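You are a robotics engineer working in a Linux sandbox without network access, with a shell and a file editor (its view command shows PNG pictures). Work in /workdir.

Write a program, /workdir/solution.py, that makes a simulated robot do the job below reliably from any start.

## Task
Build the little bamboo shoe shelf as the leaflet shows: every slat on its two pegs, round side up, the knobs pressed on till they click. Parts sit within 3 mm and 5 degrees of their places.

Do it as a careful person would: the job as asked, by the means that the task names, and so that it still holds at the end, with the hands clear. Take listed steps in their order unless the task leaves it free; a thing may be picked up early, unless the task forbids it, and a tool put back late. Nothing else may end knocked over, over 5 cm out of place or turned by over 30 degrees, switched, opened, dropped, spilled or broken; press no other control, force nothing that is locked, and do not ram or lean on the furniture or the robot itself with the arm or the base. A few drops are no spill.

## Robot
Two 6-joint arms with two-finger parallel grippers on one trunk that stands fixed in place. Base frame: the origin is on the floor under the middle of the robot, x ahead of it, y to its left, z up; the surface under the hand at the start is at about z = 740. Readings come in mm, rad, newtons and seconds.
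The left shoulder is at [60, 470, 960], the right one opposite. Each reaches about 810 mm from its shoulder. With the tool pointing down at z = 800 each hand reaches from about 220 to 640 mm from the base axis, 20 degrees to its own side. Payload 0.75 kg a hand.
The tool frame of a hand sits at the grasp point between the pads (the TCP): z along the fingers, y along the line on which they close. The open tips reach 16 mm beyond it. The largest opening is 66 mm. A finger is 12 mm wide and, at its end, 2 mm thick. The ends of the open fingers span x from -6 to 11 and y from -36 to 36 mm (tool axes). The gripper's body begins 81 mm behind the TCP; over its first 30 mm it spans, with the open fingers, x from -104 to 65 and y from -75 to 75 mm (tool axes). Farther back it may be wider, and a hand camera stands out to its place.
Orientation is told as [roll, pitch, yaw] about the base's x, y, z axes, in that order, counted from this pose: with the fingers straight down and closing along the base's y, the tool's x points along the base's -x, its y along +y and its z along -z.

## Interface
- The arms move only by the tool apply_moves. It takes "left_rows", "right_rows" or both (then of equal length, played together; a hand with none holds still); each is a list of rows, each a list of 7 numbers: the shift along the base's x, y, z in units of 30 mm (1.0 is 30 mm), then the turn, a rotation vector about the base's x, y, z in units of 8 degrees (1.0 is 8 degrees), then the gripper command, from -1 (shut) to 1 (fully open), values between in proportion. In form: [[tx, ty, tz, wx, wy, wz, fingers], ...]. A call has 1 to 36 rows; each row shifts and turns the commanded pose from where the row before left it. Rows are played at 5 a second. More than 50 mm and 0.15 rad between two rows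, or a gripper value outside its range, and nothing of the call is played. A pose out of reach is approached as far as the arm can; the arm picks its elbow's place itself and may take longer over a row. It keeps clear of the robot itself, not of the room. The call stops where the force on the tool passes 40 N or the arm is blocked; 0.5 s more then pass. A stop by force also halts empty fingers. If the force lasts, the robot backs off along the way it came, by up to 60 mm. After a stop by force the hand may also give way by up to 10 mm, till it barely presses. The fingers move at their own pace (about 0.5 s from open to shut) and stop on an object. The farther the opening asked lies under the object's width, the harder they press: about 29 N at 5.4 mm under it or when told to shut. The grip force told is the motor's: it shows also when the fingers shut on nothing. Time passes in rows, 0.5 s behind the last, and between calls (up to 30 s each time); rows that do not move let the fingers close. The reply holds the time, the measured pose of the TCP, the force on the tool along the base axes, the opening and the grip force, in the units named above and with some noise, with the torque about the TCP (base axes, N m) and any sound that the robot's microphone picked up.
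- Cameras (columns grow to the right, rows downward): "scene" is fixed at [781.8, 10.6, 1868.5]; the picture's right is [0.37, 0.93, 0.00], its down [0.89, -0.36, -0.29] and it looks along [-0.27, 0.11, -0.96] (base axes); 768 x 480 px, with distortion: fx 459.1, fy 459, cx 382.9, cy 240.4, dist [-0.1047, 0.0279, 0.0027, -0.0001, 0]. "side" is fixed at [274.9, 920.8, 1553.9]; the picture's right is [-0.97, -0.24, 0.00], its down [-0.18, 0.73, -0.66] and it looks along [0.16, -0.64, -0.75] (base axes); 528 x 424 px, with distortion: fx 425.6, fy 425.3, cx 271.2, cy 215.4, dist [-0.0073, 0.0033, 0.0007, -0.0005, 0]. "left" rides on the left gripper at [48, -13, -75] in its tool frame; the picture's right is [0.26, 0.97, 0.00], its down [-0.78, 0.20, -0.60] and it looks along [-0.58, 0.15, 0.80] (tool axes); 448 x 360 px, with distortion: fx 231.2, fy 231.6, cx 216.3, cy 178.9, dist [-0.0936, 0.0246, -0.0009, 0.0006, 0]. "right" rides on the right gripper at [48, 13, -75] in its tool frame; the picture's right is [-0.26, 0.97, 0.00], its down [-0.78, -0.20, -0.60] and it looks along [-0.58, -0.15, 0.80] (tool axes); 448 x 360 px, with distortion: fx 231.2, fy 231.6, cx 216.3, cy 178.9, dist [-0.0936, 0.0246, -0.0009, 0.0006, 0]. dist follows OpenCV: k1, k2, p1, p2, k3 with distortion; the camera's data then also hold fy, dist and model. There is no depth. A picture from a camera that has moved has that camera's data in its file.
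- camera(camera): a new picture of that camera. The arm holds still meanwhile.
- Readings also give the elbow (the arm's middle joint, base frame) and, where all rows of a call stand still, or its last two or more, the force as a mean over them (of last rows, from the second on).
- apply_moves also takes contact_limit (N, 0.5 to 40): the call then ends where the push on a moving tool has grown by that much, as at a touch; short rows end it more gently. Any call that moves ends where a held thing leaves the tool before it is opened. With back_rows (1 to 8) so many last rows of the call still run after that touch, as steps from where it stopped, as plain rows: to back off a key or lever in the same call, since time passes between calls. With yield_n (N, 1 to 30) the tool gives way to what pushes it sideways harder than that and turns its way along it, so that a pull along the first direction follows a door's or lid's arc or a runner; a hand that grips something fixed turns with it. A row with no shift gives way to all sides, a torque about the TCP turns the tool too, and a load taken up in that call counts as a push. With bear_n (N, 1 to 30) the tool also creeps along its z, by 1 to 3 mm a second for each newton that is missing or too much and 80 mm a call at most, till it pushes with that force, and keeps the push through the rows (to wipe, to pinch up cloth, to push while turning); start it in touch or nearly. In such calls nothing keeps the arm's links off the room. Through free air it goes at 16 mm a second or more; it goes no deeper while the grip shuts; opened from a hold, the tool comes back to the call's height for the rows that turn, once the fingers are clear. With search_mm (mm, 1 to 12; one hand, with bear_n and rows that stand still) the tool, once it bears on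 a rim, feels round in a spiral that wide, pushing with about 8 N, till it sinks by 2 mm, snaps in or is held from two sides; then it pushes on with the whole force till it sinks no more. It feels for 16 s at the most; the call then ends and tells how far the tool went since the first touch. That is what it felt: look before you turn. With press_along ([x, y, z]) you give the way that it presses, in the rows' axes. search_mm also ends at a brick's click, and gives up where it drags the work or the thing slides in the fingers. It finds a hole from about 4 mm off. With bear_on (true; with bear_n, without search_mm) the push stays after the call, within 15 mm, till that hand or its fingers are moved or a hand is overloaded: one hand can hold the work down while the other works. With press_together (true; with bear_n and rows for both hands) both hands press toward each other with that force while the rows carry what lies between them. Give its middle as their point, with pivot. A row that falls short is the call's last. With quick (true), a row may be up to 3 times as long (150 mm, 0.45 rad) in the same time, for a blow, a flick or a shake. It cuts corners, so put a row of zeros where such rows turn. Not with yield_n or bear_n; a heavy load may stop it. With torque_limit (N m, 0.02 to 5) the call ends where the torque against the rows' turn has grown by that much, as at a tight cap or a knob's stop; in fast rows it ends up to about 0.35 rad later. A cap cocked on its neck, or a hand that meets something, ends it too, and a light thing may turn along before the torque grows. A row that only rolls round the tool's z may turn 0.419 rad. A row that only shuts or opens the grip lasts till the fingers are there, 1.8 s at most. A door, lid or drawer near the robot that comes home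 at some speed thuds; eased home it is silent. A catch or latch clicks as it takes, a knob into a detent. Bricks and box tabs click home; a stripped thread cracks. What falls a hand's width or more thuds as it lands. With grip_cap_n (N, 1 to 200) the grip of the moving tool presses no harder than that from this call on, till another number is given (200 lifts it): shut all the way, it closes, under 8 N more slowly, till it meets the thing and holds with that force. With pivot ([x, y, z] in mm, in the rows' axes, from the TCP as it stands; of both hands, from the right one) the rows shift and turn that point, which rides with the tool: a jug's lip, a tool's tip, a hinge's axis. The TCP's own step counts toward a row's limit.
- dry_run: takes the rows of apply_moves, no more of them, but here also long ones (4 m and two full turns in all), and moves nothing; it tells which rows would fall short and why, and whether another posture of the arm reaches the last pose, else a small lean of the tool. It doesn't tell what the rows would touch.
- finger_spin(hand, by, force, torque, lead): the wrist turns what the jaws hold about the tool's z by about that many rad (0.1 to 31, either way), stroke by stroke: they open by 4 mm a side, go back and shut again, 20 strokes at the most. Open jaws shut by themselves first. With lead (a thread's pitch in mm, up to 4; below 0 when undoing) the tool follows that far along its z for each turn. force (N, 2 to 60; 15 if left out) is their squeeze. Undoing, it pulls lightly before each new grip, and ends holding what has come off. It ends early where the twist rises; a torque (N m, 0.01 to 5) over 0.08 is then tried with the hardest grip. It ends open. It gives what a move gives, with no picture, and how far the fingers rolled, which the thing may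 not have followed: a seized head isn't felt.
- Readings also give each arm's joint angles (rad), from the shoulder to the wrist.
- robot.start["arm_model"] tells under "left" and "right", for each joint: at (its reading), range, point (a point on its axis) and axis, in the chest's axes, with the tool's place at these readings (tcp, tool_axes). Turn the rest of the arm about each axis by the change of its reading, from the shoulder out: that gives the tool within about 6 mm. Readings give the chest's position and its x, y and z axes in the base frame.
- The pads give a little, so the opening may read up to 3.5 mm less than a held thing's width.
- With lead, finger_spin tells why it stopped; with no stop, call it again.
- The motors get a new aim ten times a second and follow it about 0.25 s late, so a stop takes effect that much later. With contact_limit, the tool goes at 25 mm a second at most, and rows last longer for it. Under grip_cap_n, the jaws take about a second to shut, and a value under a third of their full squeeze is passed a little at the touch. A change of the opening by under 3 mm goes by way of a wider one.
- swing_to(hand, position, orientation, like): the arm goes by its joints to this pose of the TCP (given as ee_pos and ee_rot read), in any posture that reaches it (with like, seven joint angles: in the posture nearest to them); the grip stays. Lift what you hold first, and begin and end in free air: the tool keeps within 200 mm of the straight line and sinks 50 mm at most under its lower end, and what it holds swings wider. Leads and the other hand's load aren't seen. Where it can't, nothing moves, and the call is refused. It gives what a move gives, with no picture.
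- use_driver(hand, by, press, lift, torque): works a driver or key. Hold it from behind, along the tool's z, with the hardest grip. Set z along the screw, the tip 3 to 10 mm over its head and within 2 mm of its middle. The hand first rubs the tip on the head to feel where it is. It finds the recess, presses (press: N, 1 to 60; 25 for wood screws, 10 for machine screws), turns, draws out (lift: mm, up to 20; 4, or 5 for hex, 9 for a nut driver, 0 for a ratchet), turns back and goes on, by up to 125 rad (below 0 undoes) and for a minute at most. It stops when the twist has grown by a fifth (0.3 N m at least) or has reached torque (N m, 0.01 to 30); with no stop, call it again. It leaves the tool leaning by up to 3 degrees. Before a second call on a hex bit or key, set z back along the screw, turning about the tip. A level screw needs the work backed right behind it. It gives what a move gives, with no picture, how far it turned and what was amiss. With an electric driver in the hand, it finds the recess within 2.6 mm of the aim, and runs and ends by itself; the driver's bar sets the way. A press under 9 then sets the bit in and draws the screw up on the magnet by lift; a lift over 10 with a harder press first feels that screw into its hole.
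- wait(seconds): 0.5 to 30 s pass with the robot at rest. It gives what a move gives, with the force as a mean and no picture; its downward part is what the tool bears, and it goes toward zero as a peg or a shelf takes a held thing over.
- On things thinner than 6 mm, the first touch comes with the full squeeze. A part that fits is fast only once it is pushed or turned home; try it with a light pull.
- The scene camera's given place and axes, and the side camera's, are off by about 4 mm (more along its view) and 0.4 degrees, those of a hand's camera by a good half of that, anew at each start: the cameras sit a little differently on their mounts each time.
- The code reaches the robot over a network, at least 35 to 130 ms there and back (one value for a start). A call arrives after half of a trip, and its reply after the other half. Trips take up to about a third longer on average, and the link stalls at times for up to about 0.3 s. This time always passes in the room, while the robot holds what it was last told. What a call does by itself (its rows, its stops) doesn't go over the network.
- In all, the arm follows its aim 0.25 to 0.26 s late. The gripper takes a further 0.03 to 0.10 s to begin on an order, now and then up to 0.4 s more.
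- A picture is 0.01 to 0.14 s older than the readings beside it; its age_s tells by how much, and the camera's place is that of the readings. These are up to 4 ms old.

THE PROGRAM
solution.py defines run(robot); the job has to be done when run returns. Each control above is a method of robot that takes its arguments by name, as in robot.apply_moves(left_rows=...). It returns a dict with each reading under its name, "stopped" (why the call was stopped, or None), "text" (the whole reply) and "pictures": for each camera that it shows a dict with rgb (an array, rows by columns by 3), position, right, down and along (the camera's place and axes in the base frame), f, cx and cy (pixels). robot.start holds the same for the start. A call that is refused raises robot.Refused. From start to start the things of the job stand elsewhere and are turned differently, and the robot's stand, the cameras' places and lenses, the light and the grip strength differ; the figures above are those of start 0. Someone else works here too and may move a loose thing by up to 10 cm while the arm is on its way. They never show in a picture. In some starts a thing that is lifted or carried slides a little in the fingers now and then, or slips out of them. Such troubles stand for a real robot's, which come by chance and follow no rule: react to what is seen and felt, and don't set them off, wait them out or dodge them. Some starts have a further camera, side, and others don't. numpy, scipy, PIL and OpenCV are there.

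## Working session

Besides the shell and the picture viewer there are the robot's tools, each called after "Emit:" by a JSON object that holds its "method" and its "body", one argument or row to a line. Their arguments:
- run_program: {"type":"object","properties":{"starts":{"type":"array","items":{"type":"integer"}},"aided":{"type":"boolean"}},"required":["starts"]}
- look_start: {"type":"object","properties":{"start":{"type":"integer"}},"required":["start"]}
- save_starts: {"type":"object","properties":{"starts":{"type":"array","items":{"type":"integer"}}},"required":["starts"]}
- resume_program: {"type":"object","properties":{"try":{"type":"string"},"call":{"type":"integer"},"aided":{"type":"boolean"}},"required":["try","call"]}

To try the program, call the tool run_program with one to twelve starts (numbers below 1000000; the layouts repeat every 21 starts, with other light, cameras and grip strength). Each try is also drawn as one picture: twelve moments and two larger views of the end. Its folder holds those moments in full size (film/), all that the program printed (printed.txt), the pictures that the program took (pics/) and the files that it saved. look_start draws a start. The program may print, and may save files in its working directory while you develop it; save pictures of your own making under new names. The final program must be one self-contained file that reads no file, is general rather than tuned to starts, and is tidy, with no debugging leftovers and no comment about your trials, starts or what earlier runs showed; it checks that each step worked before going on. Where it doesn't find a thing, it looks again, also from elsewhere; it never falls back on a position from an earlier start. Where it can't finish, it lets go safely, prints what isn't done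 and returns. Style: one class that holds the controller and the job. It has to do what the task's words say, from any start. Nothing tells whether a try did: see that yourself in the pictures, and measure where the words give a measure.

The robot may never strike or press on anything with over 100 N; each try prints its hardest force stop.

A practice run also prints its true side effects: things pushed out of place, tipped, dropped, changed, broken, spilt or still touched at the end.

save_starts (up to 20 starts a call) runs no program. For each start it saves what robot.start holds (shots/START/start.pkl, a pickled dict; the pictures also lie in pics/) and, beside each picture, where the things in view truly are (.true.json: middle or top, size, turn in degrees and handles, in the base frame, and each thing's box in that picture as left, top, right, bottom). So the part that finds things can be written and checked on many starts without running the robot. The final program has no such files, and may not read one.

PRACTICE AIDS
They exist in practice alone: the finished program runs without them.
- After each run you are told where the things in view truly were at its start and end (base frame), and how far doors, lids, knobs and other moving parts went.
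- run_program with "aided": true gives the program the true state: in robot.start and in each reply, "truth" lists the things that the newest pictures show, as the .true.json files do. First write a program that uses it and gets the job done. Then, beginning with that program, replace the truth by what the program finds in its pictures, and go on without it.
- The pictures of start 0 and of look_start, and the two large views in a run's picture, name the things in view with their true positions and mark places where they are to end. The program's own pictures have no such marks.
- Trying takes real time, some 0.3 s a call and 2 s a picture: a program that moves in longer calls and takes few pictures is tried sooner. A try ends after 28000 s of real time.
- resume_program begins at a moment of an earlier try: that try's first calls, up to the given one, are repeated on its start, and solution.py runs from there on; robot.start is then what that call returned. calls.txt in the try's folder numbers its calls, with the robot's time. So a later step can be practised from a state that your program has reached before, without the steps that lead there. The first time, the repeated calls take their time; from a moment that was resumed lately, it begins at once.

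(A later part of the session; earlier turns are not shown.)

Emit:
{"method": "run_program", "body": {
  "starts": [115,116,117,118,119,120,121,122,123,124,125,126]
}}

```text
start 115: the program ran to its end; ended at 1336 s after 646 calls; force stops 0; side effects: none; picture: runs/031_start115/film.png
truly, at the start (base frame, mm): shelf frame middle [443.0, 140.0, 763.0], turned -93.0 degrees; bamboo slat middle [402.0, 340.0, 744.0], turned -91.0 degrees; bamboo slat middle [513.0, -74.0, 744.0], turned 89.0 degrees; bamboo slat middle [400.0, 399.0, 744.0], turned -93.0 degrees; bamboo slat middle [455.0, -117.0, 744.0], turned -90.0 degrees; bamboo slat middle [411.0, 452.0, 744.0], turned -95.0 degrees; bamboo slat middle [418.0, -169.0, 744.0], turned -92.0 degrees; bamboo slat middle [407.0, 498.0, 744.0], turned -90.0 degrees; bamboo slat middle [425.0, -228.0, 744.0], turned -94.0 degrees; bamboo slat middle [397.0, 584.0, 744.0], turned -84.0 degrees; bamboo slat middle [384.0, -294.0, 744.0], turned -101.0 degrees; top rail middle [288.0, 47.0, 755.0], turned 91.0 degrees; top rail middle [624.0, 138.0, 755.0], turned -91.0 degrees; bamboo post middle [611.0, 520.0, 829.0], turned -111.0 degrees; bamboo post middle [591.0, 467.0, 829.0], turned -111.0 degrees; bamboo post middle [571.0, 415.0, 829.0], turned -111.0 degrees
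truly, at the end (base frame, mm): shelf frame middle [442.0, 140.0, 763.0], turned -93.0 degrees; bamboo slat middle [444.0, 189.0, 780.0], turned -93.0 degrees; bamboo slat middle [437.0, 41.0, 780.0], turned 87.0 degrees; bamboo slat middle [442.0, 139.0, 780.0], turned -93.0 degrees; bamboo slat middle [438.0, 40.0, 910.0], turned -93.0 degrees; bamboo slat middle [447.0, 240.0, 910.0], turned -93.0 degrees; bamboo slat middle [444.0, 190.0, 910.0], turned 87.0 degrees; bamboo slat middle [447.0, 240.0, 780.0], turned -93.0 degrees; bamboo slat middle [441.0, 91.0, 910.0], turned -93.0 degrees; bamboo slat middle [440.0, 90.0, 780.0], turned -93.0 degrees; bamboo slat middle [443.0, 139.0, 910.0], turned -93.0 degrees; top rail middle [375.0, 144.0, 901.0], turned 87.0 degrees; top rail middle [510.0, 136.0, 901.0], turned -93.0 degrees; bamboo post middle [381.0, 289.0, 840.0], turned -92.0 degrees; bamboo post middle [517.0, 281.0, 840.0], turned -94.0 degrees; bamboo post middle [368.0, -1.0, 840.0], turned -168.0 degrees
The shelf is built.

start 116: the program ran to its end; ended at 807 s after 376 calls; force stops 0; side effects: none; picture: runs/031_start116/film.png
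truly, at the start (base frame, mm): shelf frame middle [424.0, 96.0, 763.0], turned -91.0 degrees; bamboo slat middle [605.0, 348.0, 744.0], turned 177.0 degrees; bamboo slat middle [374.0, -110.0, 744.0], turned -89.0 degrees; bamboo slat middle [383.0, 340.0, 744.0], turned -94.0 degrees; bamboo slat middle [379.0, -168.0, 744.0], turned -96.0 degrees; bamboo slat middle [330.0, 403.0, 744.0], turned -90.0 degrees; bamboo slat middle [379.0, -232.0, 744.0], turned -87.0 degrees; bamboo slat middle [363.0, 453.0, 744.0], turned -90.0 degrees; bamboo slat middle [363.0, -278.0, 744.0], turned -90.0 degrees; bamboo slat middle [340.0, 534.0, 744.0], turned -96.0 degrees; bamboo slat middle [362.0, -346.0, 744.0], turned 92.0 degrees; top rail middle [286.0, 121.0, 755.0], turned -89.0 degrees; top rail middle [568.0, 64.0, 755.0], turned -90.0 degrees; bamboo post middle [525.0, 483.0, 829.0], turned -90.0 degrees; bamboo post middle [525.0, 427.0, 829.0], turned -90.0 degrees; bamboo post middle [525.0, 371.0, 829.0], turned -90.0 degrees
truly, at the end (base frame, mm): shelf frame middle [424.0, 96.0, 763.0], turned -91.0 degrees; bamboo slat middle [605.0, 348.0, 744.0], turned 177.0 degrees; bamboo slat middle [426.0, 197.0, 780.0], turned -90.0 degrees; bamboo slat middle [424.0, 96.0, 780.0], turned -91.0 degrees; bamboo slat middle [423.0, 46.0, 780.0], turned -91.0 degrees; bamboo slat middle [330.0, 403.0, 744.0], turned -90.0 degrees; bamboo slat middle [379.0, -232.0, 744.0], turned -87.0 degrees; bamboo slat middle [424.0, 146.0, 780.0], turned -91.0 degrees; bamboo slat middle [423.0, -3.0, 780.0], turned 89.0 degrees; bamboo slat middle [340.0, 534.0, 744.0], turned -96.0 degrees; bamboo slat middle [362.0, -346.0, 744.0], turned 92.0 degrees; top rail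 middle [493.0, 96.0, 901.0], turned -90.0 degrees; top rail middle [568.0, 64.0, 755.0], turned -90.0 degrees; bamboo post middle [358.0, 242.0, 840.0], turned -91.0 degrees; bamboo post middle [494.0, 241.0, 840.0], turned -91.0 degrees; bamboo post middle [354.0, -48.0, 840.0], turned -151.0 degrees
Setback: no rail can be brought to its place
Setback: no rail can be brought to its place
Setback: no rail can be brought to its place
Setback: no rail can be brought to its place
Setback: no rail can be brought to its place
Setback: no rail can be brought to its place
Setback: no rail can be brought to its place
Setback: no rail can be brought to its place
Setback: no rail can be brought to its place
Setback: no rail can be brought to its place
Setback: no rail can be brought to its place
Setback: no rail can be brought to its place
Setback: no rail can be brought to its place
Setback: no rail can be brought to its place
Setback: no rail can be brought to its place
Setback: no rail can be brought to its place
Setback: no rail can be brought to its place
Setback: no rail can be brought to its place
Setback: no rail can be brought to its place
Setback: no rail can be brought to its place
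Setback: no rail can be brought to its place
Setback: no rail can be brought to its place
Setback: no rail can be brought to its place
Setback: no rail can be brought to its place
Not done: 1 of the 2 top rails.
Not done: 4 of the 4 knobs.
Not done: 5 of the 5 upper slats.

start 117: the program ran to its end; ended at 1312 s after 630 calls; force stops 0; side effects: none; picture: runs/031_start117/film.png
truly, at the start (base frame, mm): shelf frame middle [477.0, 133.0, 763.0], turned -90.0 degrees; bamboo slat middle [366.0, 332.0, 744.0], turned -86.0 degrees; bamboo slat middle [389.0, -75.0, 744.0], turned -91.0 degrees; bamboo slat middle [381.0, 394.0, 744.0], turned -93.0 degrees; bamboo slat middle [367.0, -129.0, 744.0], turned -93.0 degrees; bamboo slat middle [417.0, 444.0, 744.0], turned -88.0 degrees; bamboo slat middle [440.0, -185.0, 744.0], turned -93.0 degrees; bamboo slat middle [399.0, 505.0, 744.0], turned -86.0 degrees; bamboo slat middle [426.0, -236.0, 744.0], turned -95.0 degrees; bamboo slat middle [384.0, 586.0, 744.0], turned -84.0 degrees; bamboo slat middle [384.0, -300.0, 744.0], turned -80.0 degrees; top rail middle [347.0, 135.0, 755.0], turned -90.0 degrees; top rail middle [613.0, 130.0, 755.0], turned -91.0 degrees; bamboo post middle [596.0, 508.0, 829.0], turned -75.0 degrees; bamboo post middle [611.0, 454.0, 829.0], turned -75.0 degrees; bamboo post middle [626.0, 400.0, 829.0], turned -75.0 degrees
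truly, at the end (base frame, mm): shelf frame middle [477.0, 133.0, 763.0], turned -90.0 degrees; bamboo slat middle [479.0, 233.0, 780.0], turned -90.0 degrees; bamboo slat middle [477.0, 83.0, 780.0], turned -91.0 degrees; bamboo slat middle [478.0, 233.0, 911.0], turned -91.0 degrees; bamboo slat middle [476.0, 33.0, 911.0], turned -90.0 degrees; bamboo slat middle [477.0, 183.0, 780.0], turned -90.0 degrees; bamboo slat middle [477.0, 34.0, 780.0], turned -90.0 degrees; bamboo slat middle [478.0, 133.0, 911.0], turned -90.0 degrees; bamboo slat middle [477.0, 83.0, 911.0], turned 89.0 degrees; bamboo slat middle [477.0, 133.0, 780.0], turned -91.0 degrees; bamboo slat middle [478.0, 183.0, 911.0], turned 89.0 degrees; top rail middle [410.0, 134.0, 901.0], turned -91.0 degrees; top rail middle [546.0, 133.0, 901.0], turned -90.0 degrees; bamboo post middle [411.0, 279.0, 840.0], turned -90.0 degrees; bamboo post middle [547.0, 278.0, 840.0], turned -90.0 degrees; bamboo post middle [409.0, -11.0, 840.0], turned -150.0 degrees
The shelf is built.

start 118: the program ran to its end; ended at 1504 s after 698 calls; force stops 0; side effects: none; picture: runs/031_start118/film.png
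truly, at the start (base frame, mm): shelf frame middle [499.0, 135.0, 763.0], turned -91.0 degrees; bamboo slat middle [403.0, 348.0, 744.0], turned -86.0 degrees; bamboo slat middle [417.0, -116.0, 744.0], turned -97.0 degrees; bamboo slat middle [404.0, 601.0, 744.0], turned 82.0 degrees; bamboo slat middle [541.0, -206.0, 744.0], turned 177.0 degrees; bamboo slat middle [409.0, 429.0, 744.0], turned -82.0 degrees; bamboo slat middle [425.0, -170.0, 744.0], turned -88.0 degrees; bamboo slat middle [395.0, 527.0, 744.0], turned -106.0 degrees; bamboo slat middle [415.0, -226.0, 744.0], turned -96.0 degrees; bamboo slat middle [628.0, 400.0, 744.0], turned 167.0 degrees; bamboo slat middle [403.0, -281.0, 744.0], turned -86.0 degrees; top rail middle [342.0, 150.0, 755.0], turned -90.0 degrees; top rail middle [658.0, 133.0, 755.0], turned -88.0 degrees; bamboo post middle [546.0, 529.0, 829.0], turned -89.0 degrees; bamboo post middle [547.0, 473.0, 829.0], turned -89.0 degrees; bamboo post middle [548.0, 417.0, 829.0], turned -89.0 degrees
truly, at the end (base frame, mm): shelf frame middle [499.0, 135.0, 763.0], turned -91.0 degrees; bamboo slat middle [499.0, 185.0, 780.0], turned -91.0 degrees; bamboo slat middle [498.0, 36.0, 780.0], turned -91.0 degrees; bamboo slat middle [499.0, 135.0, 911.0], turned -91.0 degrees; bamboo slat middle [498.0, 36.0, 911.0], turned 89.0 degrees; bamboo slat middle [500.0, 135.0, 780.0], turned -91.0 degrees; bamboo slat middle [498.0, 85.0, 911.0], turned -91.0 degrees; bamboo slat middle [500.0, 235.0, 911.0], turned -91.0 degrees; bamboo slat middle [499.0, 86.0, 780.0], turned -91.0 degrees; bamboo slat middle [499.0, 185.0, 911.0], turned 89.0 degrees; bamboo slat middle [501.0, 235.0, 780.0], turned -91.0 degrees; top rail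 middle [431.0, 136.0, 901.0], turned -91.0 degrees; top rail middle [567.0, 134.0, 901.0], turned -91.0 degrees; bamboo post middle [433.0, 281.0, 840.0], turned -91.0 degrees; bamboo post middle [569.0, 280.0, 840.0], turned 0.0 degrees; bamboo post middle [429.0, -9.0, 840.0], turned -150.0 degrees
Setback: the held knob can't be made out
Setback: the held knob can't be made out
The shelf is built.

start 119: the program ran to its end; ended at 1295 s after 599 calls; force stops 0; side effects: none; picture: runs/031_start119/film.png
truly, at the start (base frame, mm): shelf frame middle [440.0, 85.0, 763.0], turned -90.0 degrees; bamboo slat middle [363.0, 298.0, 744.0], turned -90.0 degrees; bamboo slat middle [361.0, -119.0, 744.0], turned -90.0 degrees; bamboo slat middle [364.0, 356.0, 744.0], turned -95.0 degrees; bamboo slat middle [373.0, -163.0, 744.0], turned 93.0 degrees; bamboo slat middle [378.0, 426.0, 744.0], turned 73.0 degrees; bamboo slat middle [420.0, -213.0, 744.0], turned -87.0 degrees; bamboo slat middle [601.0, 397.0, 744.0], turned -3.0 degrees; bamboo slat middle [386.0, -272.0, 744.0], turned -89.0 degrees; bamboo slat middle [329.0, 530.0, 744.0], turned -111.0 degrees; bamboo slat middle [439.0, -338.0, 744.0], turned -76.0 degrees; top rail middle [297.0, 79.0, 755.0], turned -92.0 degrees; top rail middle [595.0, 67.0, 755.0], turned -86.0 degrees; bamboo post middle [528.0, 468.0, 829.0], turned -94.0 degrees; bamboo post middle [524.0, 412.0, 829.0], turned -94.0 degrees; bamboo post middle [520.0, 356.0, 829.0], turned -94.0 degrees
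truly, at the end (base frame, mm): shelf frame middle [440.0, 85.0, 763.0], turned -90.0 degrees; bamboo slat middle [440.0, 135.0, 780.0], turned -90.0 degrees; bamboo slat middle [440.0, -15.0, 780.0], turned -90.0 degrees; bamboo slat middle [439.0, 186.0, 910.0], turned -90.0 degrees; bamboo slat middle [441.0, 36.0, 780.0], turned -90.0 degrees; bamboo slat middle [439.0, 185.0, 780.0], turned 90.0 degrees; bamboo slat middle [440.0, 86.0, 780.0], turned -90.0 degrees; bamboo slat middle [439.0, 135.0, 910.0], turned -90.0 degrees; bamboo slat middle [439.0, 36.0, 910.0], turned 90.0 degrees; bamboo slat middle [440.0, 85.0, 910.0], turned 90.0 degrees; bamboo slat middle [440.0, -15.0, 910.0], turned 90.0 degrees; top rail middle [371.0, 85.0, 901.0], turned -90.0 degrees; top rail middle [507.0, 85.0, 901.0], turned -90.0 degrees; bamboo post middle [371.0, 231.0, 840.0], turned -89.0 degrees; bamboo post middle [508.0, 231.0, 840.0], turned -90.0 degrees; bamboo post middle [372.0, -60.0, 840.0], turned -150.0 degrees
The shelf is built.

start 120: the program ran to its end; ended at 1419 s after 650 calls; force stops 0; side effects: none; picture: runs/031_start120/film.png
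truly, at the start (base frame, mm): shelf frame middle [477.0, -61.0, 763.0], turned -89.0 degrees; bamboo slat middle [417.0, 131.0, 744.0], turned -89.0 degrees; bamboo slat middle [396.0, -277.0, 744.0], turned -94.0 degrees; bamboo slat middle [435.0, 188.0, 744.0], turned 98.0 degrees; bamboo slat middle [412.0, -322.0, 744.0], turned -90.0 degrees; bamboo slat middle [372.0, 246.0, 744.0], turned -91.0 degrees; bamboo slat middle [411.0, -376.0, 744.0], turned -94.0 degrees; bamboo slat middle [370.0, 290.0, 744.0], turned -93.0 degrees; bamboo slat middle [435.0, -427.0, 744.0], turned -88.0 degrees; bamboo slat middle [393.0, 367.0, 744.0], turned -106.0 degrees; bamboo slat middle [440.0, -493.0, 744.0], turned -77.0 degrees; top rail middle [347.0, -65.0, 755.0], turned -90.0 degrees; top rail middle [640.0, -140.0, 755.0], turned -91.0 degrees; bamboo post middle [649.0, 347.0, 829.0], turned -90.0 degrees; bamboo post middle [649.0, 291.0, 829.0], turned -90.0 degrees; bamboo post middle [650.0, 235.0, 829.0], turned -90.0 degrees
truly, at the end (base frame, mm): shelf frame middle [477.0, -61.0, 763.0], turned -89.0 degrees; bamboo slat middle [475.0, 38.0, 780.0], turned -89.0 degrees; bamboo slat middle [476.0, -61.0, 780.0], turned -89.0 degrees; bamboo slat middle [476.0, -60.0, 910.0], turned -89.0 degrees; bamboo slat middle [478.0, -161.0, 780.0], turned -89.0 degrees; bamboo slat middle [475.0, -11.0, 780.0], turned 92.0 degrees; bamboo slat middle [476.0, -111.0, 910.0], turned -89.0 degrees; bamboo slat middle [475.0, -10.0, 910.0], turned -89.0 degrees; bamboo slat middle [478.0, -110.0, 780.0], turned -89.0 degrees; bamboo slat middle [474.0, 39.0, 910.0], turned 91.0 degrees; bamboo slat middle [477.0, -161.0, 910.0], turned -89.0 degrees;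 top rail middle [408.0, -62.0, 901.0], turned 91.0 degrees; top rail middle [544.0, -59.0, 901.0], turned -89.0 degrees; bamboo post middle [406.0, 83.0, 840.0], turned -90.0 degrees; bamboo post middle [542.0, 86.0, 840.0], turned -134.0 degrees; bamboo post middle [411.0, -208.0, 840.0], turned -134.0 degrees
Setback: a knob isn't where it was
The shelf is built.

start 121: the program ran to its end; ended at 1346 s after 646 calls; force stops 0; side effects: none; picture: runs/031_start121/film.png
truly, at the start (base frame, mm): shelf frame middle [443.0, 132.0, 763.0], turned -93.0 degrees; bamboo slat middle [353.0, 347.0, 744.0], turned -93.0 degrees; bamboo slat middle [361.0, -69.0, 744.0], turned -90.0 degrees; bamboo slat middle [372.0, 409.0, 744.0], turned -88.0 degrees; bamboo slat middle [370.0, -147.0, 744.0], turned -90.0 degrees; bamboo slat middle [363.0, 482.0, 744.0], turned 112.0 degrees; bamboo slat middle [604.0, -127.0, 744.0], turned 84.0 degrees; bamboo slat middle [604.0, 447.0, 744.0], turned 6.0 degrees; bamboo slat middle [393.0, -194.0, 744.0], turned -95.0 degrees; bamboo slat middle [362.0, 593.0, 744.0], turned -97.0 degrees; bamboo slat middle [329.0, -268.0, 744.0], turned -91.0 degrees; top rail middle [284.0, 142.0, 755.0], turned -85.0 degrees; top rail middle [618.0, 126.0, 755.0], turned -89.0 degrees; bamboo post middle [532.0, 526.0, 829.0], turned -96.0 degrees; bamboo post middle [526.0, 471.0, 829.0], turned -96.0 degrees; bamboo post middle [520.0, 415.0, 829.0], turned -96.0 degrees
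truly, at the end (base frame, mm): shelf frame middle [442.0, 132.0, 763.0], turned -93.0 degrees; bamboo slat middle [445.0, 181.0, 910.0], turned -93.0 degrees; bamboo slat middle [447.0, 232.0, 780.0], turned -93.0 degrees; bamboo slat middle [443.0, 132.0, 780.0], turned -93.0 degrees; bamboo slat middle [439.0, 83.0, 910.0], turned -93.0 degrees; bamboo slat middle [439.0, 82.0, 780.0], turned 87.0 degrees; bamboo slat middle [436.0, 32.0, 780.0], turned 87.0 degrees; bamboo slat middle [447.0, 232.0, 910.0], turned 88.0 degrees; bamboo slat middle [437.0, 32.0, 910.0], turned -93.0 degrees; bamboo slat middle [444.0, 183.0, 780.0], turned -93.0 degrees; bamboo slat middle [442.0, 132.0, 910.0], turned -93.0 degrees; top rail middle [374.0, 135.0, 901.0], turned -93.0 degrees; top rail middle [511.0, 129.0, 901.0], turned -93.0 degrees; bamboo post middle [383.0, 280.0, 840.0], turned -93.0 degrees; bamboo post middle [518.0, 274.0, 840.0], turned -93.0 degrees; bamboo post middle [366.0, -9.0, 840.0], turned -153.0 degrees
Setback: a slat hasn't gone home
The shelf is built.

start 122: the program ran to its end; ended at 1331 s after 641 calls; force stops 0; side effects: none; picture: runs/031_start122/film.png
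truly, at the start (base frame, mm): shelf frame middle [435.0, 87.0, 763.0], turned -89.0 degrees; bamboo slat middle [357.0, 287.0, 744.0], turned -92.0 degrees; bamboo slat middle [360.0, -131.0, 744.0], turned -90.0 degrees; bamboo slat middle [336.0, 336.0, 744.0], turned -95.0 degrees; bamboo slat middle [372.0, -178.0, 744.0], turned -87.0 degrees; bamboo slat middle [384.0, 396.0, 744.0], turned -93.0 degrees; bamboo slat middle [368.0, -227.0, 744.0], turned -91.0 degrees; bamboo slat middle [403.0, 472.0, 744.0], turned -94.0 degrees; bamboo slat middle [566.0, -385.0, 744.0], turned 16.0 degrees; bamboo slat middle [365.0, 543.0, 744.0], turned 95.0 degrees; bamboo slat middle [390.0, -336.0, 744.0], turned -91.0 degrees; top rail middle [267.0, 78.0, 755.0], turned -88.0 degrees; top rail middle [598.0, 105.0, 755.0], turned -87.0 degrees; bamboo post middle [564.0, 492.0, 829.0], turned -80.0 degrees; bamboo post middle [574.0, 437.0, 829.0], turned -80.0 degrees; bamboo post middle [583.0, 382.0, 829.0], turned -80.0 degrees
truly, at the end (base frame, mm): shelf frame middle [435.0, 87.0, 763.0], turned -89.0 degrees; bamboo slat middle [432.0, 187.0, 780.0], turned -89.0 degrees; bamboo slat middle [437.0, -12.0, 910.0], turned -89.0 degrees; bamboo slat middle [434.0, 137.0, 910.0], turned -89.0 degrees; bamboo slat middle [436.0, 38.0, 780.0], turned -89.0 degrees; bamboo slat middle [433.0, 137.0, 780.0], turned -89.0 degrees; bamboo slat middle [434.0, 87.0, 780.0], turned 91.0 degrees; bamboo slat middle [433.0, 187.0, 910.0], turned -89.0 degrees; bamboo slat middle [436.0, 38.0, 910.0], turned 91.0 degrees; bamboo slat middle [435.0, 88.0, 910.0], turned 91.0 degrees; bamboo slat middle [436.0, -14.0, 780.0], turned 91.0 degrees; top rail middle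 [368.0, 86.0, 901.0], turned -89.0 degrees; top rail middle [503.0, 89.0, 901.0], turned -89.0 degrees; bamboo post middle [364.0, 231.0, 840.0], turned -87.0 degrees; bamboo post middle [501.0, 233.0, 840.0], turned -90.0 degrees; bamboo post middle [370.0, -59.0, 840.0], turned -149.0 degrees
The shelf is built.

start 123: the program ran to its end; ended at 1224 s after 584 calls; force stops 0; side effects: none; picture: runs/031_start123/film.png
truly, at the start (base frame, mm): shelf frame middle [440.0, 135.0, 763.0], turned -90.0 degrees; bamboo slat middle [383.0, 338.0, 744.0], turned -82.0 degrees; bamboo slat middle [325.0, -66.0, 744.0], turned -92.0 degrees; bamboo slat middle [340.0, 400.0, 744.0], turned -98.0 degrees; bamboo slat middle [363.0, -108.0, 744.0], turned -90.0 degrees; bamboo slat middle [320.0, 487.0, 744.0], turned 106.0 degrees; bamboo slat middle [415.0, -163.0, 744.0], turned -95.0 degrees; bamboo slat middle [604.0, 468.0, 744.0], turned 14.0 degrees; bamboo slat middle [445.0, -238.0, 744.0], turned -93.0 degrees; bamboo slat middle [332.0, 570.0, 744.0], turned -89.0 degrees; bamboo slat middle [475.0, -298.0, 744.0], turned -88.0 degrees; top rail middle [288.0, 134.0, 755.0], turned -88.0 degrees; top rail middle [583.0, 135.0, 755.0], turned -90.0 degrees; bamboo post middle [520.0, 524.0, 829.0], turned -90.0 degrees; bamboo post middle [520.0, 468.0, 829.0], turned -90.0 degrees; bamboo post middle [520.0, 412.0, 829.0], turned -90.0 degrees
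truly, at the end (base frame, mm): shelf frame middle [441.0, 135.0, 763.0], turned -90.0 degrees; bamboo slat middle [440.0, 134.0, 780.0], turned -90.0 degrees; bamboo slat middle [441.0, 186.0, 780.0], turned -90.0 degrees; bamboo slat middle [440.0, 234.0, 780.0], turned -90.0 degrees; bamboo slat middle [441.0, 85.0, 910.0], turned -89.0 degrees; bamboo slat middle [441.0, 235.0, 910.0], turned 90.0 degrees; bamboo slat middle [441.0, 36.0, 780.0], turned -90.0 degrees; bamboo slat middle [440.0, 185.0, 910.0], turned 91.0 degrees; bamboo slat middle [440.0, 36.0, 910.0], turned -89.0 degrees; bamboo slat middle [441.0, 135.0, 910.0], turned -90.0 degrees; bamboo slat middle [440.0, 86.0, 780.0], turned -90.0 degrees; top rail middle [372.0, 135.0, 901.0], turned -90.0 degrees; top rail middle [509.0, 136.0, 901.0], turned -90.0 degrees; bamboo post middle [373.0, 280.0, 840.0], turned -90.0 degrees; bamboo post middle [508.0, 281.0, 840.0], turned -91.0 degrees; bamboo post middle [373.0, -10.0, 840.0], turned -180.0 degrees
Setback: a slat isn't where it was
The shelf is built.

start 124: the program ran to its end; ended at 1268 s after 606 calls; force stops 0; side effects: none; picture: runs/031_start124/film.png
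truly, at the start (base frame, mm): shelf frame middle [451.0, 42.0, 763.0], turned -92.0 degrees; bamboo slat middle [374.0, 235.0, 744.0], turned -90.0 degrees; bamboo slat middle [326.0, -158.0, 744.0], turned 95.0 degrees; bamboo slat middle [319.0, 287.0, 744.0], turned -95.0 degrees; bamboo slat middle [591.0, -254.0, 744.0], turned 24.0 degrees; bamboo slat middle [357.0, 347.0, 744.0], turned -92.0 degrees; bamboo slat middle [328.0, -248.0, 744.0], turned 114.0 degrees; bamboo slat middle [406.0, 405.0, 744.0], turned -88.0 degrees; bamboo slat middle [414.0, -334.0, 744.0], turned -93.0 degrees; bamboo slat middle [328.0, 479.0, 744.0], turned -88.0 degrees; bamboo slat middle [382.0, -388.0, 744.0], turned -96.0 degrees; top rail middle [295.0, 45.0, 755.0], turned -82.0 degrees; top rail middle [584.0, 26.0, 755.0], turned -89.0 degrees; bamboo post middle [570.0, 422.0, 829.0], turned -99.0 degrees; bamboo post middle [562.0, 366.0, 829.0], turned -99.0 degrees; bamboo post middle [553.0, 311.0, 829.0], turned -99.0 degrees
truly, at the end (base frame, mm): shelf frame middle [451.0, 42.0, 763.0], turned -92.0 degrees; bamboo slat middle [454.0, 143.0, 780.0], turned -92.0 degrees; bamboo slat middle [450.0, -7.0, 780.0], turned 89.0 degrees; bamboo slat middle [452.0, 92.0, 910.0], turned -92.0 degrees; bamboo slat middle [448.0, -57.0, 910.0], turned 88.0 degrees; bamboo slat middle [454.0, 142.0, 910.0], turned -92.0 degrees; bamboo slat middle [447.0, -58.0, 780.0], turned 88.0 degrees; bamboo slat middle [452.0, 92.0, 780.0], turned -91.0 degrees; bamboo slat middle [451.0, 42.0, 780.0], turned -91.0 degrees; bamboo slat middle [451.0, 43.0, 910.0], turned 88.0 degrees; bamboo slat middle [450.0, -7.0, 910.0], turned 88.0 degrees; top rail middle [383.0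, 45.0, 901.0], turned 88.0 degrees; top rail middle [519.0, 40.0, 901.0], turned -92.0 degrees; bamboo post middle [387.0, 190.0, 840.0], turned -91.0 degrees; bamboo post middle [523.0, 185.0, 840.0], turned -92.0 degrees; bamboo post middle [379.0, -101.0, 840.0], turned 164.0 degrees
The shelf is built.

start 125: the program ran to its end; ended at 1261 s after 588 calls; force stops 0; side effects: none; picture: runs/031_start125/film.png
truly, at the start (base frame, mm): shelf frame middle [430.0, -19.0, 763.0], turned -92.0 degrees; bamboo slat middle [367.0, 188.0, 744.0], turned -92.0 degrees; bamboo slat middle [358.0, -217.0, 744.0], turned -88.0 degrees; bamboo slat middle [339.0, 235.0, 744.0], turned -87.0 degrees; bamboo slat middle [364.0, -274.0, 744.0], turned -88.0 degrees; bamboo slat middle [351.0, 305.0, 744.0], turned -89.0 degrees; bamboo slat middle [568.0, -351.0, 744.0], turned -171.0 degrees; bamboo slat middle [354.0, 362.0, 744.0], turned -90.0 degrees; bamboo slat middle [339.0, -364.0, 744.0], turned -70.0 degrees; bamboo slat middle [339.0, 413.0, 744.0], turned -92.0 degrees; bamboo slat middle [371.0, -455.0, 744.0], turned -90.0 degrees; top rail middle [277.0, -6.0, 755.0], turned -85.0 degrees; top rail middle [570.0, -23.0, 755.0], turned -89.0 degrees; bamboo post middle [515.0, 388.0, 829.0], turned -82.0 degrees; bamboo post middle [523.0, 333.0, 829.0], turned -82.0 degrees; bamboo post middle [531.0, 278.0, 829.0], turned -82.0 degrees
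truly, at the end (base frame, mm): shelf frame middle [430.0, -20.0, 763.0], turned -92.0 degrees; bamboo slat middle [430.0, -20.0, 780.0], turned -92.0 degrees; bamboo slat middle [427.0, -70.0, 780.0], turned -92.0 degrees; bamboo slat middle [433.0, 31.0, 911.0], turned -92.0 degrees; bamboo slat middle [428.0, -69.0, 911.0], turned -92.0 degrees; bamboo slat middle [431.0, 30.0, 780.0], turned -92.0 degrees; bamboo slat middle [431.0, -19.0, 911.0], turned -91.0 degrees; bamboo slat middle [434.0, 79.0, 780.0], turned -92.0 degrees; bamboo slat middle [426.0, -119.0, 911.0], turned -92.0 degrees; bamboo slat middle [435.0, 80.0, 911.0], turned 88.0 degrees; bamboo slat middle [426.0, -120.0, 780.0], turned -91.0 degrees; top rail middle [498.0, -21.0, 901.0], turned -92.0 degrees; top rail middle [363.0, -17.0, 901.0], turned -92.0 degrees; bamboo post middle [367.0, 127.0, 840.0], turned -92.0 degrees; bamboo post middle [503.0, 123.0, 840.0], turned -137.0 degrees; bamboo post middle [357.0, -162.0, 840.0], turned -167.0 degrees
Setback: a slat isn't where it was
Setback: a rail has slipped out
The shelf is built.

start 126: the program ran to its end; ended at 1357 s after 632 calls; force stops 0; side effects: none; picture: runs/031_start126/film.png
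truly, at the start (base frame, mm): shelf frame middle [436.0, 130.0, 763.0], turned -93.0 degrees; bamboo slat middle [347.0, 336.0, 744.0], turned -90.0 degrees; bamboo slat middle [361.0, -69.0, 744.0], turned -90.0 degrees; bamboo slat middle [343.0, 394.0, 744.0], turned -90.0 degrees; bamboo slat middle [412.0, -116.0, 744.0], turned -95.0 degrees; bamboo slat middle [363.0, 438.0, 744.0], turned -93.0 degrees; bamboo slat middle [336.0, -183.0, 744.0], turned -94.0 degrees; bamboo slat middle [358.0, 511.0, 744.0], turned -85.0 degrees; bamboo slat middle [672.0, -222.0, 744.0], turned 43.0 degrees; bamboo slat middle [352.0, 590.0, 744.0], turned 80.0 degrees; bamboo slat middle [473.0, -290.0, 744.0], turned -84.0 degrees; top rail middle [300.0, 139.0, 755.0], turned -88.0 degrees; top rail middle [594.0, 300.0, 755.0], turned 91.0 degrees; bamboo post middle [513.0, 549.0, 829.0], turned -92.0 degrees; bamboo post middle [510.0, 493.0, 829.0], turned -92.0 degrees; bamboo post middle [508.0, 437.0, 829.0], turned -92.0 degrees
truly, at the end (base frame, mm): shelf frame middle [437.0, 130.0, 763.0], turned -93.0 degrees; bamboo slat middle [434.0, 81.0, 780.0], turned -93.0 degrees; bamboo slat middle [440.0, 180.0, 780.0], turned -93.0 degrees; bamboo slat middle [437.0, 131.0, 910.0], turned -93.0 degrees; bamboo slat middle [442.0, 229.0, 780.0], turned -93.0 degrees; bamboo slat middle [442.0, 230.0, 910.0], turned -93.0 degrees; bamboo slat middle [433.0, 30.0, 910.0], turned 87.0 degrees; bamboo slat middle [440.0, 180.0, 910.0], turned -93.0 degrees; bamboo slat middle [432.0, 30.0, 780.0], turned 87.0 degrees; bamboo slat middle [437.0, 129.0, 780.0], turned 87.0 degrees; bamboo slat middle [434.0, 79.0, 910.0], turned -93.0 degrees; top rail middle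 [505.0, 127.0, 901.0], turned 87.0 degrees; top rail middle [369.0, 133.0, 901.0], turned 87.0 degrees; bamboo post middle [377.0, 278.0, 840.0], turned -92.0 degrees; bamboo post middle [512.0, 271.0, 840.0], turned -93.0 degrees; bamboo post middle [362.0, -12.0, 840.0], turned -152.0 degrees
Setback: the left arm stopped: stopped in row 8 (left hand): the held thing left the tool; the commanded pose is now the measured one
The shelf is built.
```

```bash
cd /workdir && cmp solution.py final_031.py && echo same && wc solution.py && ls runs | tail -15 && cat t108.py
```

```text
same
  1981  13196 111554 solution.py
029_start103
030_start103
031_start115
031_start116
031_start117
031_start118
031_start119
031_start120
031_start121
031_start122
031_start123
031_start124
031_start125
031_start126
w
exec(open('main.py').read())
import glob,json
T={80:((435,87,-89),[(433,137,780),(436,-13,910),(434,137,910),(436,38,780),(433,187,910),(434,87,780),(432,187,780),(435,37,910),(435,86,910),(436,-13,780),(367,85,901),(503,88,901),(364,231,840),(500,234,840),(369,-59,840)]),
81:((440,135,-90),[(440,135,780),(441,86,910),(439,185,780),(441,36,780),(439,235,780),(441,36,910),(441,186,910),(439,86,780),(440,136,910),(441,236,910),(372,136,901),(509,135,901),(373,280,840),(509,281,840),(372,-9,840)]),
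82:((451,42,-92),[(452,93,780),(449,-8,780),(452,92,911),(448,-58,911),(454,142,780),(448,-58,780),(451,42,911),(452,43,780),(454,143,911),(450,-8,911),(383,45,901),(519,40,901),(387,190,840),(523,185,840),(379,-101,840)]),
83:((429,-20,-92),[(429,-20,780),(427,-69,780),(431,30,911),(427,-70,911),(431,30,780),(430,-20,911),(432,81,911),(425,-120,780),(432,81,780),(425,-119,911),(497,-22,901),(361,-17,901),(366,128,840),(503,123,840),(356,-162,840)]),
84:((437,129,-93),[(437,129,780),(439,179,780),(442,229,910),(443,229,780),(440,178,910),(432,28,910),(438,128,910),(432,29,780),(435,79,780),(436,78,910),(506,125,901),(370,132,901),(376,276,840),(513,271,840),(362,-13,840)]),
85:((479,132,-93),[(482,181,910),(476,81,910),(484,232,780),(478,131,910),(484,232,910),(473,32,910),(481,182,780),(476,82,780),(478,132,780),(473,33,780),(411,136,901),(546,128,901),(419,281,840),(555,273,840),(403,-9,840)]),
86:((426,34,-91),[(428,134,780),(425,34,780),(427,84,910),(426,-17,780),(427,34,910),(426,-17,910),(427,134,910),(424,-66,780),(427,84,780),(426,-66,910),(358,35,901),(494,33,901),(495,178,840),(357,-110,840),(360,180,840)]),
88:((490,131,-94),[(496,231,780),(491,132,910),(492,181,780),(493,181,910),(496,231,910),(484,31,910),(489,131,780),(487,82,910),(487,81,780),(484,32,780),(422,135,901),(558,127,901),(431,280,840),(567,272,840),(413,-10,840)]),
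89:((441,80,-91),[(442,130,780),(440,80,910),(443,180,910),(439,30,780),(443,180,780),(440,30,910),(442,130,910),(439,-20,780),(440,81,780),(439,-19,910),(373,82,901),(509,79,901),(376,226,840),(512,224,840),(370,-63,840)]),
90:((447,82,-91),[(447,132,780),(446,33,910),(447,82,910),(446,-18,780),(448,183,910),(445,-17,910),(448,132,910),(447,33,780),(447,182,780),(447,82,780),(379,84,901),(515,81,901),(381,228,840),(517,226,840),(377,-62,840)]),
94:((443,140,-93),[(444,140,780),(438,40,780),(449,238,910),(439,39,910),(443,139,910),(449,239,780),(446,189,910),(441,88,910),(440,90,780),(445,190,780),(376,142,901),(512,135,901),(383,287,840),(519,280,840),(368,-2,840)]),
96:((477,133,-90),[(478,233,911),(476,83,911),(477,133,911),(476,83,780),(479,232,780),(477,33,780),(477,133,780),(476,33,911),(477,183,780),(477,183,911),(545,133,901),(409,133,901),(410,278,840),(546,278,840),(408,-12,840)])}
N=np.array([(0,y,z) for y in range(-100,101,50) for z in (780,910)]+[(x,0,901) for x in(-68,68)]+[(x,y,840) for x in(-68,68) for y in(-145,145)],float)
ims=[]
for n,((x,y,a),P) in T.items():
    W=apply(flat(x,y,(a+90)*DEG,0),N); D=norm(np.array(P)[:,None]-W,axis=2); r,c=linear_sum_assignment(D); print(n,'worst mm %.1f'%D[r,c].max(),end=' | ')
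    f=sorted(glob.glob(f'runs/025_start{n}/pics/*_scene.png'))[-1]; j=json.load(open(f[:-3]+'json')); im=cv2.imread(f)
    if n==80: print(list(j))
    pic=dict(j); pic.setdefault('f',j.get('fx')); pic['rgb']=im
    u=project(pic,apply(inv(camera_pose(pic)),[[x,y,850]]))[0].astype(int)
    c=cv2.resize(cv2.getRectSubPix(im,(200,160),(float(u[0]),float(u[1]))),None,fx=2.3,fy=2.3,interpolation=cv2.INTER_CUBIC); cv2.putText(c,str(n),(4,20),0,.7,(0,255,255),2); ims.append(c)
cv2.imwrite('v/a.png',np.vstack([np.hstack(ims[i:i+4]) for i in range(0,12,4)]))
```

```bash
cd /workdir && for s in 116 121 125 126; do d=$(ls -d runs/031_*$s*); echo "== $d"; ls $d; cat $d/printed.txt | head -40; done
```

```text
== runs/031_start116
calls.txt
film
film.png
pics
printed.txt
solution.py
Setback: no rail can be brought to its place
Setback: no rail can be brought to its place
Setback: no rail can be brought to its place
Setback: no rail can be brought to its place
Setback: no rail can be brought to its place
Setback: no rail can be brought to its place
Setback: no rail can be brought to its place
Setback: no rail can be brought to its place
Setback: no rail can be brought to its place
Setback: no rail can be brought to its place
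Setback: no rail can be brought to its place
Setback: no rail can be brought to its place
Setback: no rail can be brought to its place
Setback: no rail can be brought to its place
Setback: no rail can be brought to its place
Setback: no rail can be brought to its place
Setback: no rail can be brought to its place
Setback: no rail can be brought to its place
Setback: no rail can be brought to its place
Setback: no rail can be brought to its place
Setback: no rail can be brought to its place
Setback: no rail can be brought to its place
Setback: no rail can be brought to its place
Setback: no rail can be brought to its place
Not done: 1 of the 2 top rails.
Not done: 4 of the 4 knobs.
Not done: 5 of the 5 upper slats.
== runs/031_start121
calls.txt
film
film.png
pics
printed.txt
solution.py
Setback: a slat hasn't gone home
The shelf is built.
== runs/031_start125
calls.txt
film
film.png
pics
printed.txt
solution.py
Setback: a slat isn't where it was
Setback: a rail has slipped out
The shelf is built.
== runs/031_start126
calls.txt
film
film.png
pics
printed.txt
solution.py
Setback: the left arm stopped: stopped in row 8 (left hand): the held thing left the tool; the commanded pose is now the measured one
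The shelf is built.
```

View /workdir/runs/031_start116/film.png

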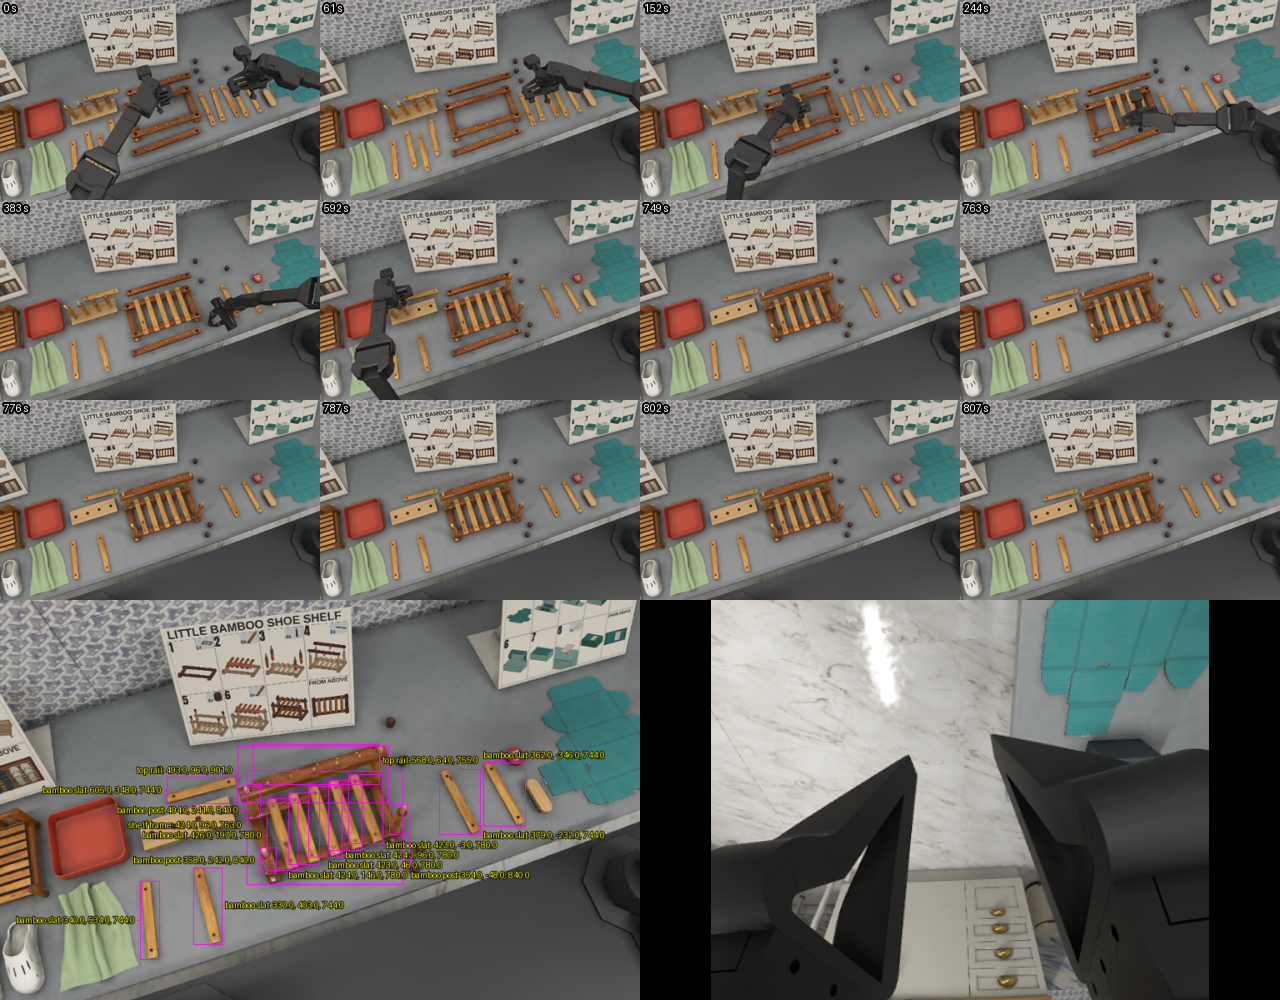

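View /workdir/runs/031_start126/film.png

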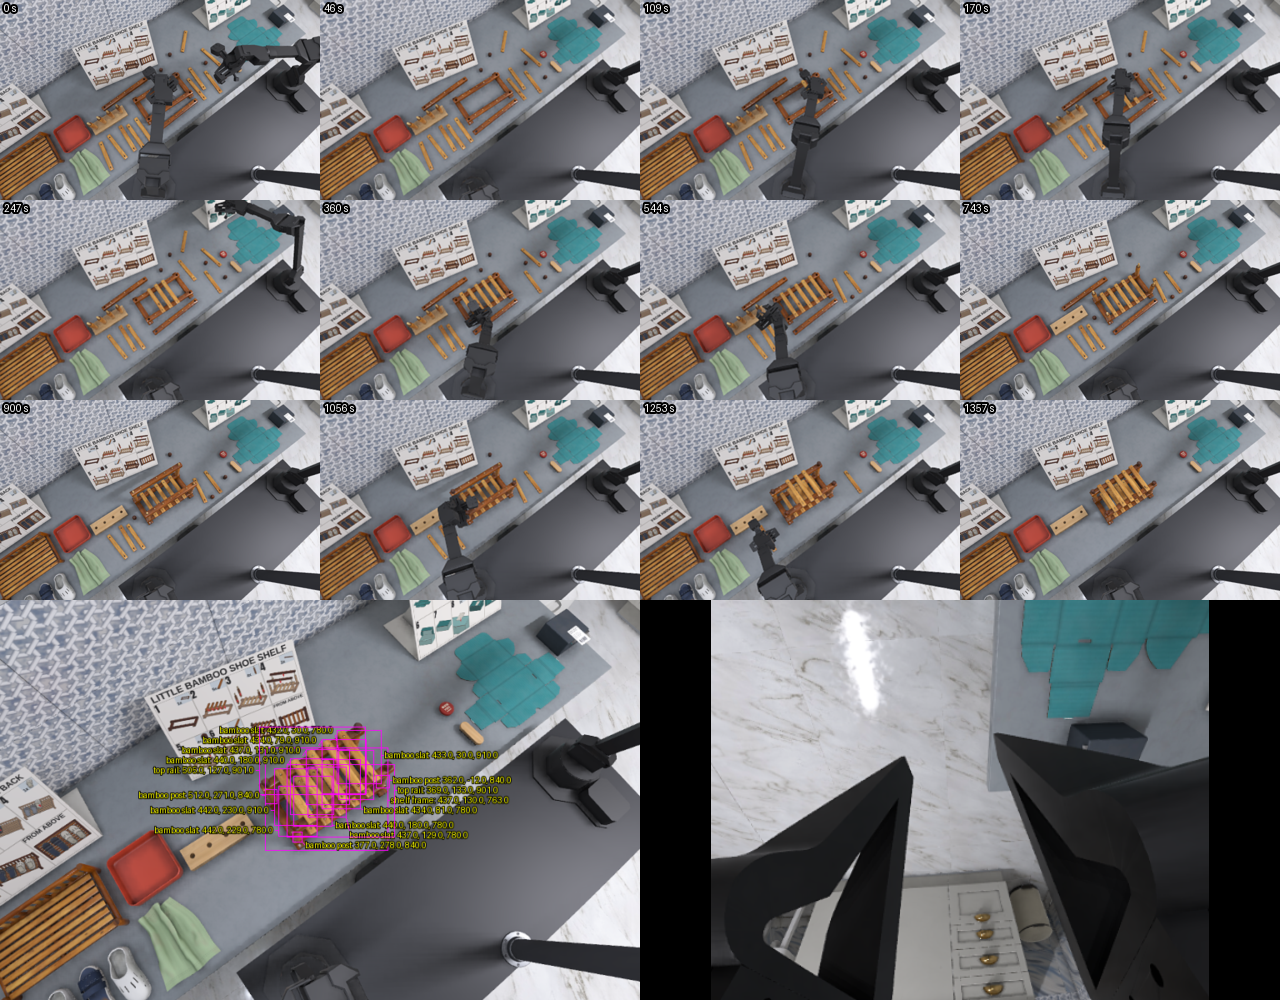

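```bash
cd /workdir && ls src && wc -l src/* && cat mk.sh && grep -n "def " src/f_*.py src/g_*.py
```

```text
a_geometry.py
b_vision.py
c_state.py
d_motion.py
e_survey.py
f_plan.py
g_job.py
x1.py
x2.py
x3.py
x4.py
x5.py
x6.py
x7.py
x8.py
z_dev.py
   322 src/a_geometry.py
   244 src/b_vision.py
   372 src/c_state.py
   102 src/d_motion.py
   164 src/e_survey.py
   299 src/f_plan.py
   478 src/g_job.py
    13 src/x1.py
     2 src/x2.py
    15 src/x3.py
    10 src/x4.py
    12 src/x5.py
    16 src/x6.py
    34 src/x7.py
     8 src/x8.py
   133 src/z_dev.py
  2224 total
#!/bin/bash
cd /workdir/src; cat [a-h]_*.py > ../main.py
# the dev build keeps the fitted edges for overlays
sed 's/^        good = (clarity > 0.25)/        view.edges = edges; view.good = good = (clarity > 0.25)/' ../main.py > ../maindev.py
if [ "$1" = final ]; then cp ../main.py ../solution.py; else cat ../maindev.py z_dev.py $1 > ../solution.py; fi; python3 -m py_compile ../solution.py
src/f_plan.py:3:    def part_boxes(self, part, pose=None):
src/f_plan.py:7:    def obstacles(self, without=None, coming=()):
src/f_plan.py:19:    def room_around(self, part, poses, others):
src/f_plan.py:23:    def arm_gaps(self, arm, angles, opening, boxes, load=None):
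src/f_plan.py:39:    def pose_costs(self, arm, tools, opening, lift, boxes):
src/f_plan.py:63:    def place_costs(self, arm, kind, places, tools, boxes, opening=None):
src/f_plan.py:72:    def seat_depth(kind):
src/f_plan.py:76:    def lift_height(self, kind):
src/f_plan.py:79:    def place_at(self, seat, cost=0.0):
src/f_plan.py:82:    def goals(self, part):
src/f_plan.py:93:    def built_before(self, step):
src/f_plan.py:97:    def share_out(self, parts):
src/f_plan.py:123:    def stopovers(self, part, boxes):
src/f_plan.py:160:    def use_costs(self, kind, places, boxes):
src/f_plan.py:166:    def onward_costs(self, part, relay, coming=(), detour=0.0):
src/f_plan.py:184:    def face(self, part):
src/f_plan.py:188:    def pick_costs(self, part, coming=()):
src/f_plan.py:205:    def plan_move(self, part, onward):
src/f_plan.py:214:    def plan_put(self, arm, onward):
src/f_plan.py:222:    def plan_side_view(self, arm, part, side):
src/f_plan.py:232:    def plan_meeting(self, giver, taker):
src/f_plan.py:251:    def other_hand(self, arm):
src/f_plan.py:259:    def best_route(self, arm, goal, ways):
src/f_plan.py:282:    def travel(self, arm, goal):
src/g_job.py:3:    def calibrate(self, arm):
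src/g_job.py:11:    def sight(self, arm, part):
src/g_job.py:29:    def try_rests(self, view, part, pose):
src/g_job.py:36:    def inspect(self, slat):
src/g_job.py:53:    def pick(self, move):
src/g_job.py:57:        def tool(back):
src/g_job.py:93:    def take_load(self, arm, part, rough):
src/g_job.py:114:    def turn_over(self, giver):
src/g_job.py:142:    def grips(arm):
src/g_job.py:145:    def check_load(self, arm, seat=None):
src/g_job.py:158:    def let_go(self, arm, opening):
src/g_job.py:162:    def target(self, arm, plan, height):
src/g_job.py:167:    def load_errors(self, arm, plan):
src/g_job.py:172:    def line_up(self, arm, plan, height, offset):
src/g_job.py:180:    def clicked(self):
src/g_job.py:183:    def lower(self, arm, plan, heights, offset=np.eye(4)):
src/g_job.py:196:    def stays_on(self, arm, plan):
src/g_job.py:206:    def insert(self, arm, plan):
src/g_job.py:231:    def put(self, arm, plan):
src/g_job.py:242:    def release(self, arm, place):
src/g_job.py:262:    def seat_error(self, part, seat):
src/g_job.py:266:    def seat_under(self, part):
src/g_job.py:273:    def due_step(self):
src/g_job.py:277:    def spare_parts(self):
src/g_job.py:284:    def best_move(self, parts, **options):
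src/g_job.py:297:    def move_aside(self, part):
src/g_job.py:302:    def clear_way(self, part):
src/g_job.py:316:    def squeeze_in(self, part):
src/g_job.py:324:    def prepare(self, spare):
src/g_job.py:335:    def next_move(self, step):
src/g_job.py:358:    def search_anew(self, due):
src/g_job.py:366:    def bring(self, arm, onward=None):
src/g_job.py:379:    def give_back(self, arm):
src/g_job.py:390:    def forget_load(self, arm):
src/g_job.py:396:    def recover(self):
src/g_job.py:415:    def get_ready(self):
src/g_job.py:428:    def advance(self, step):
src/g_job.py:439:    def build(self):
src/g_job.py:459:    def finish(self):
src/g_job.py:475:def run(robot):
```

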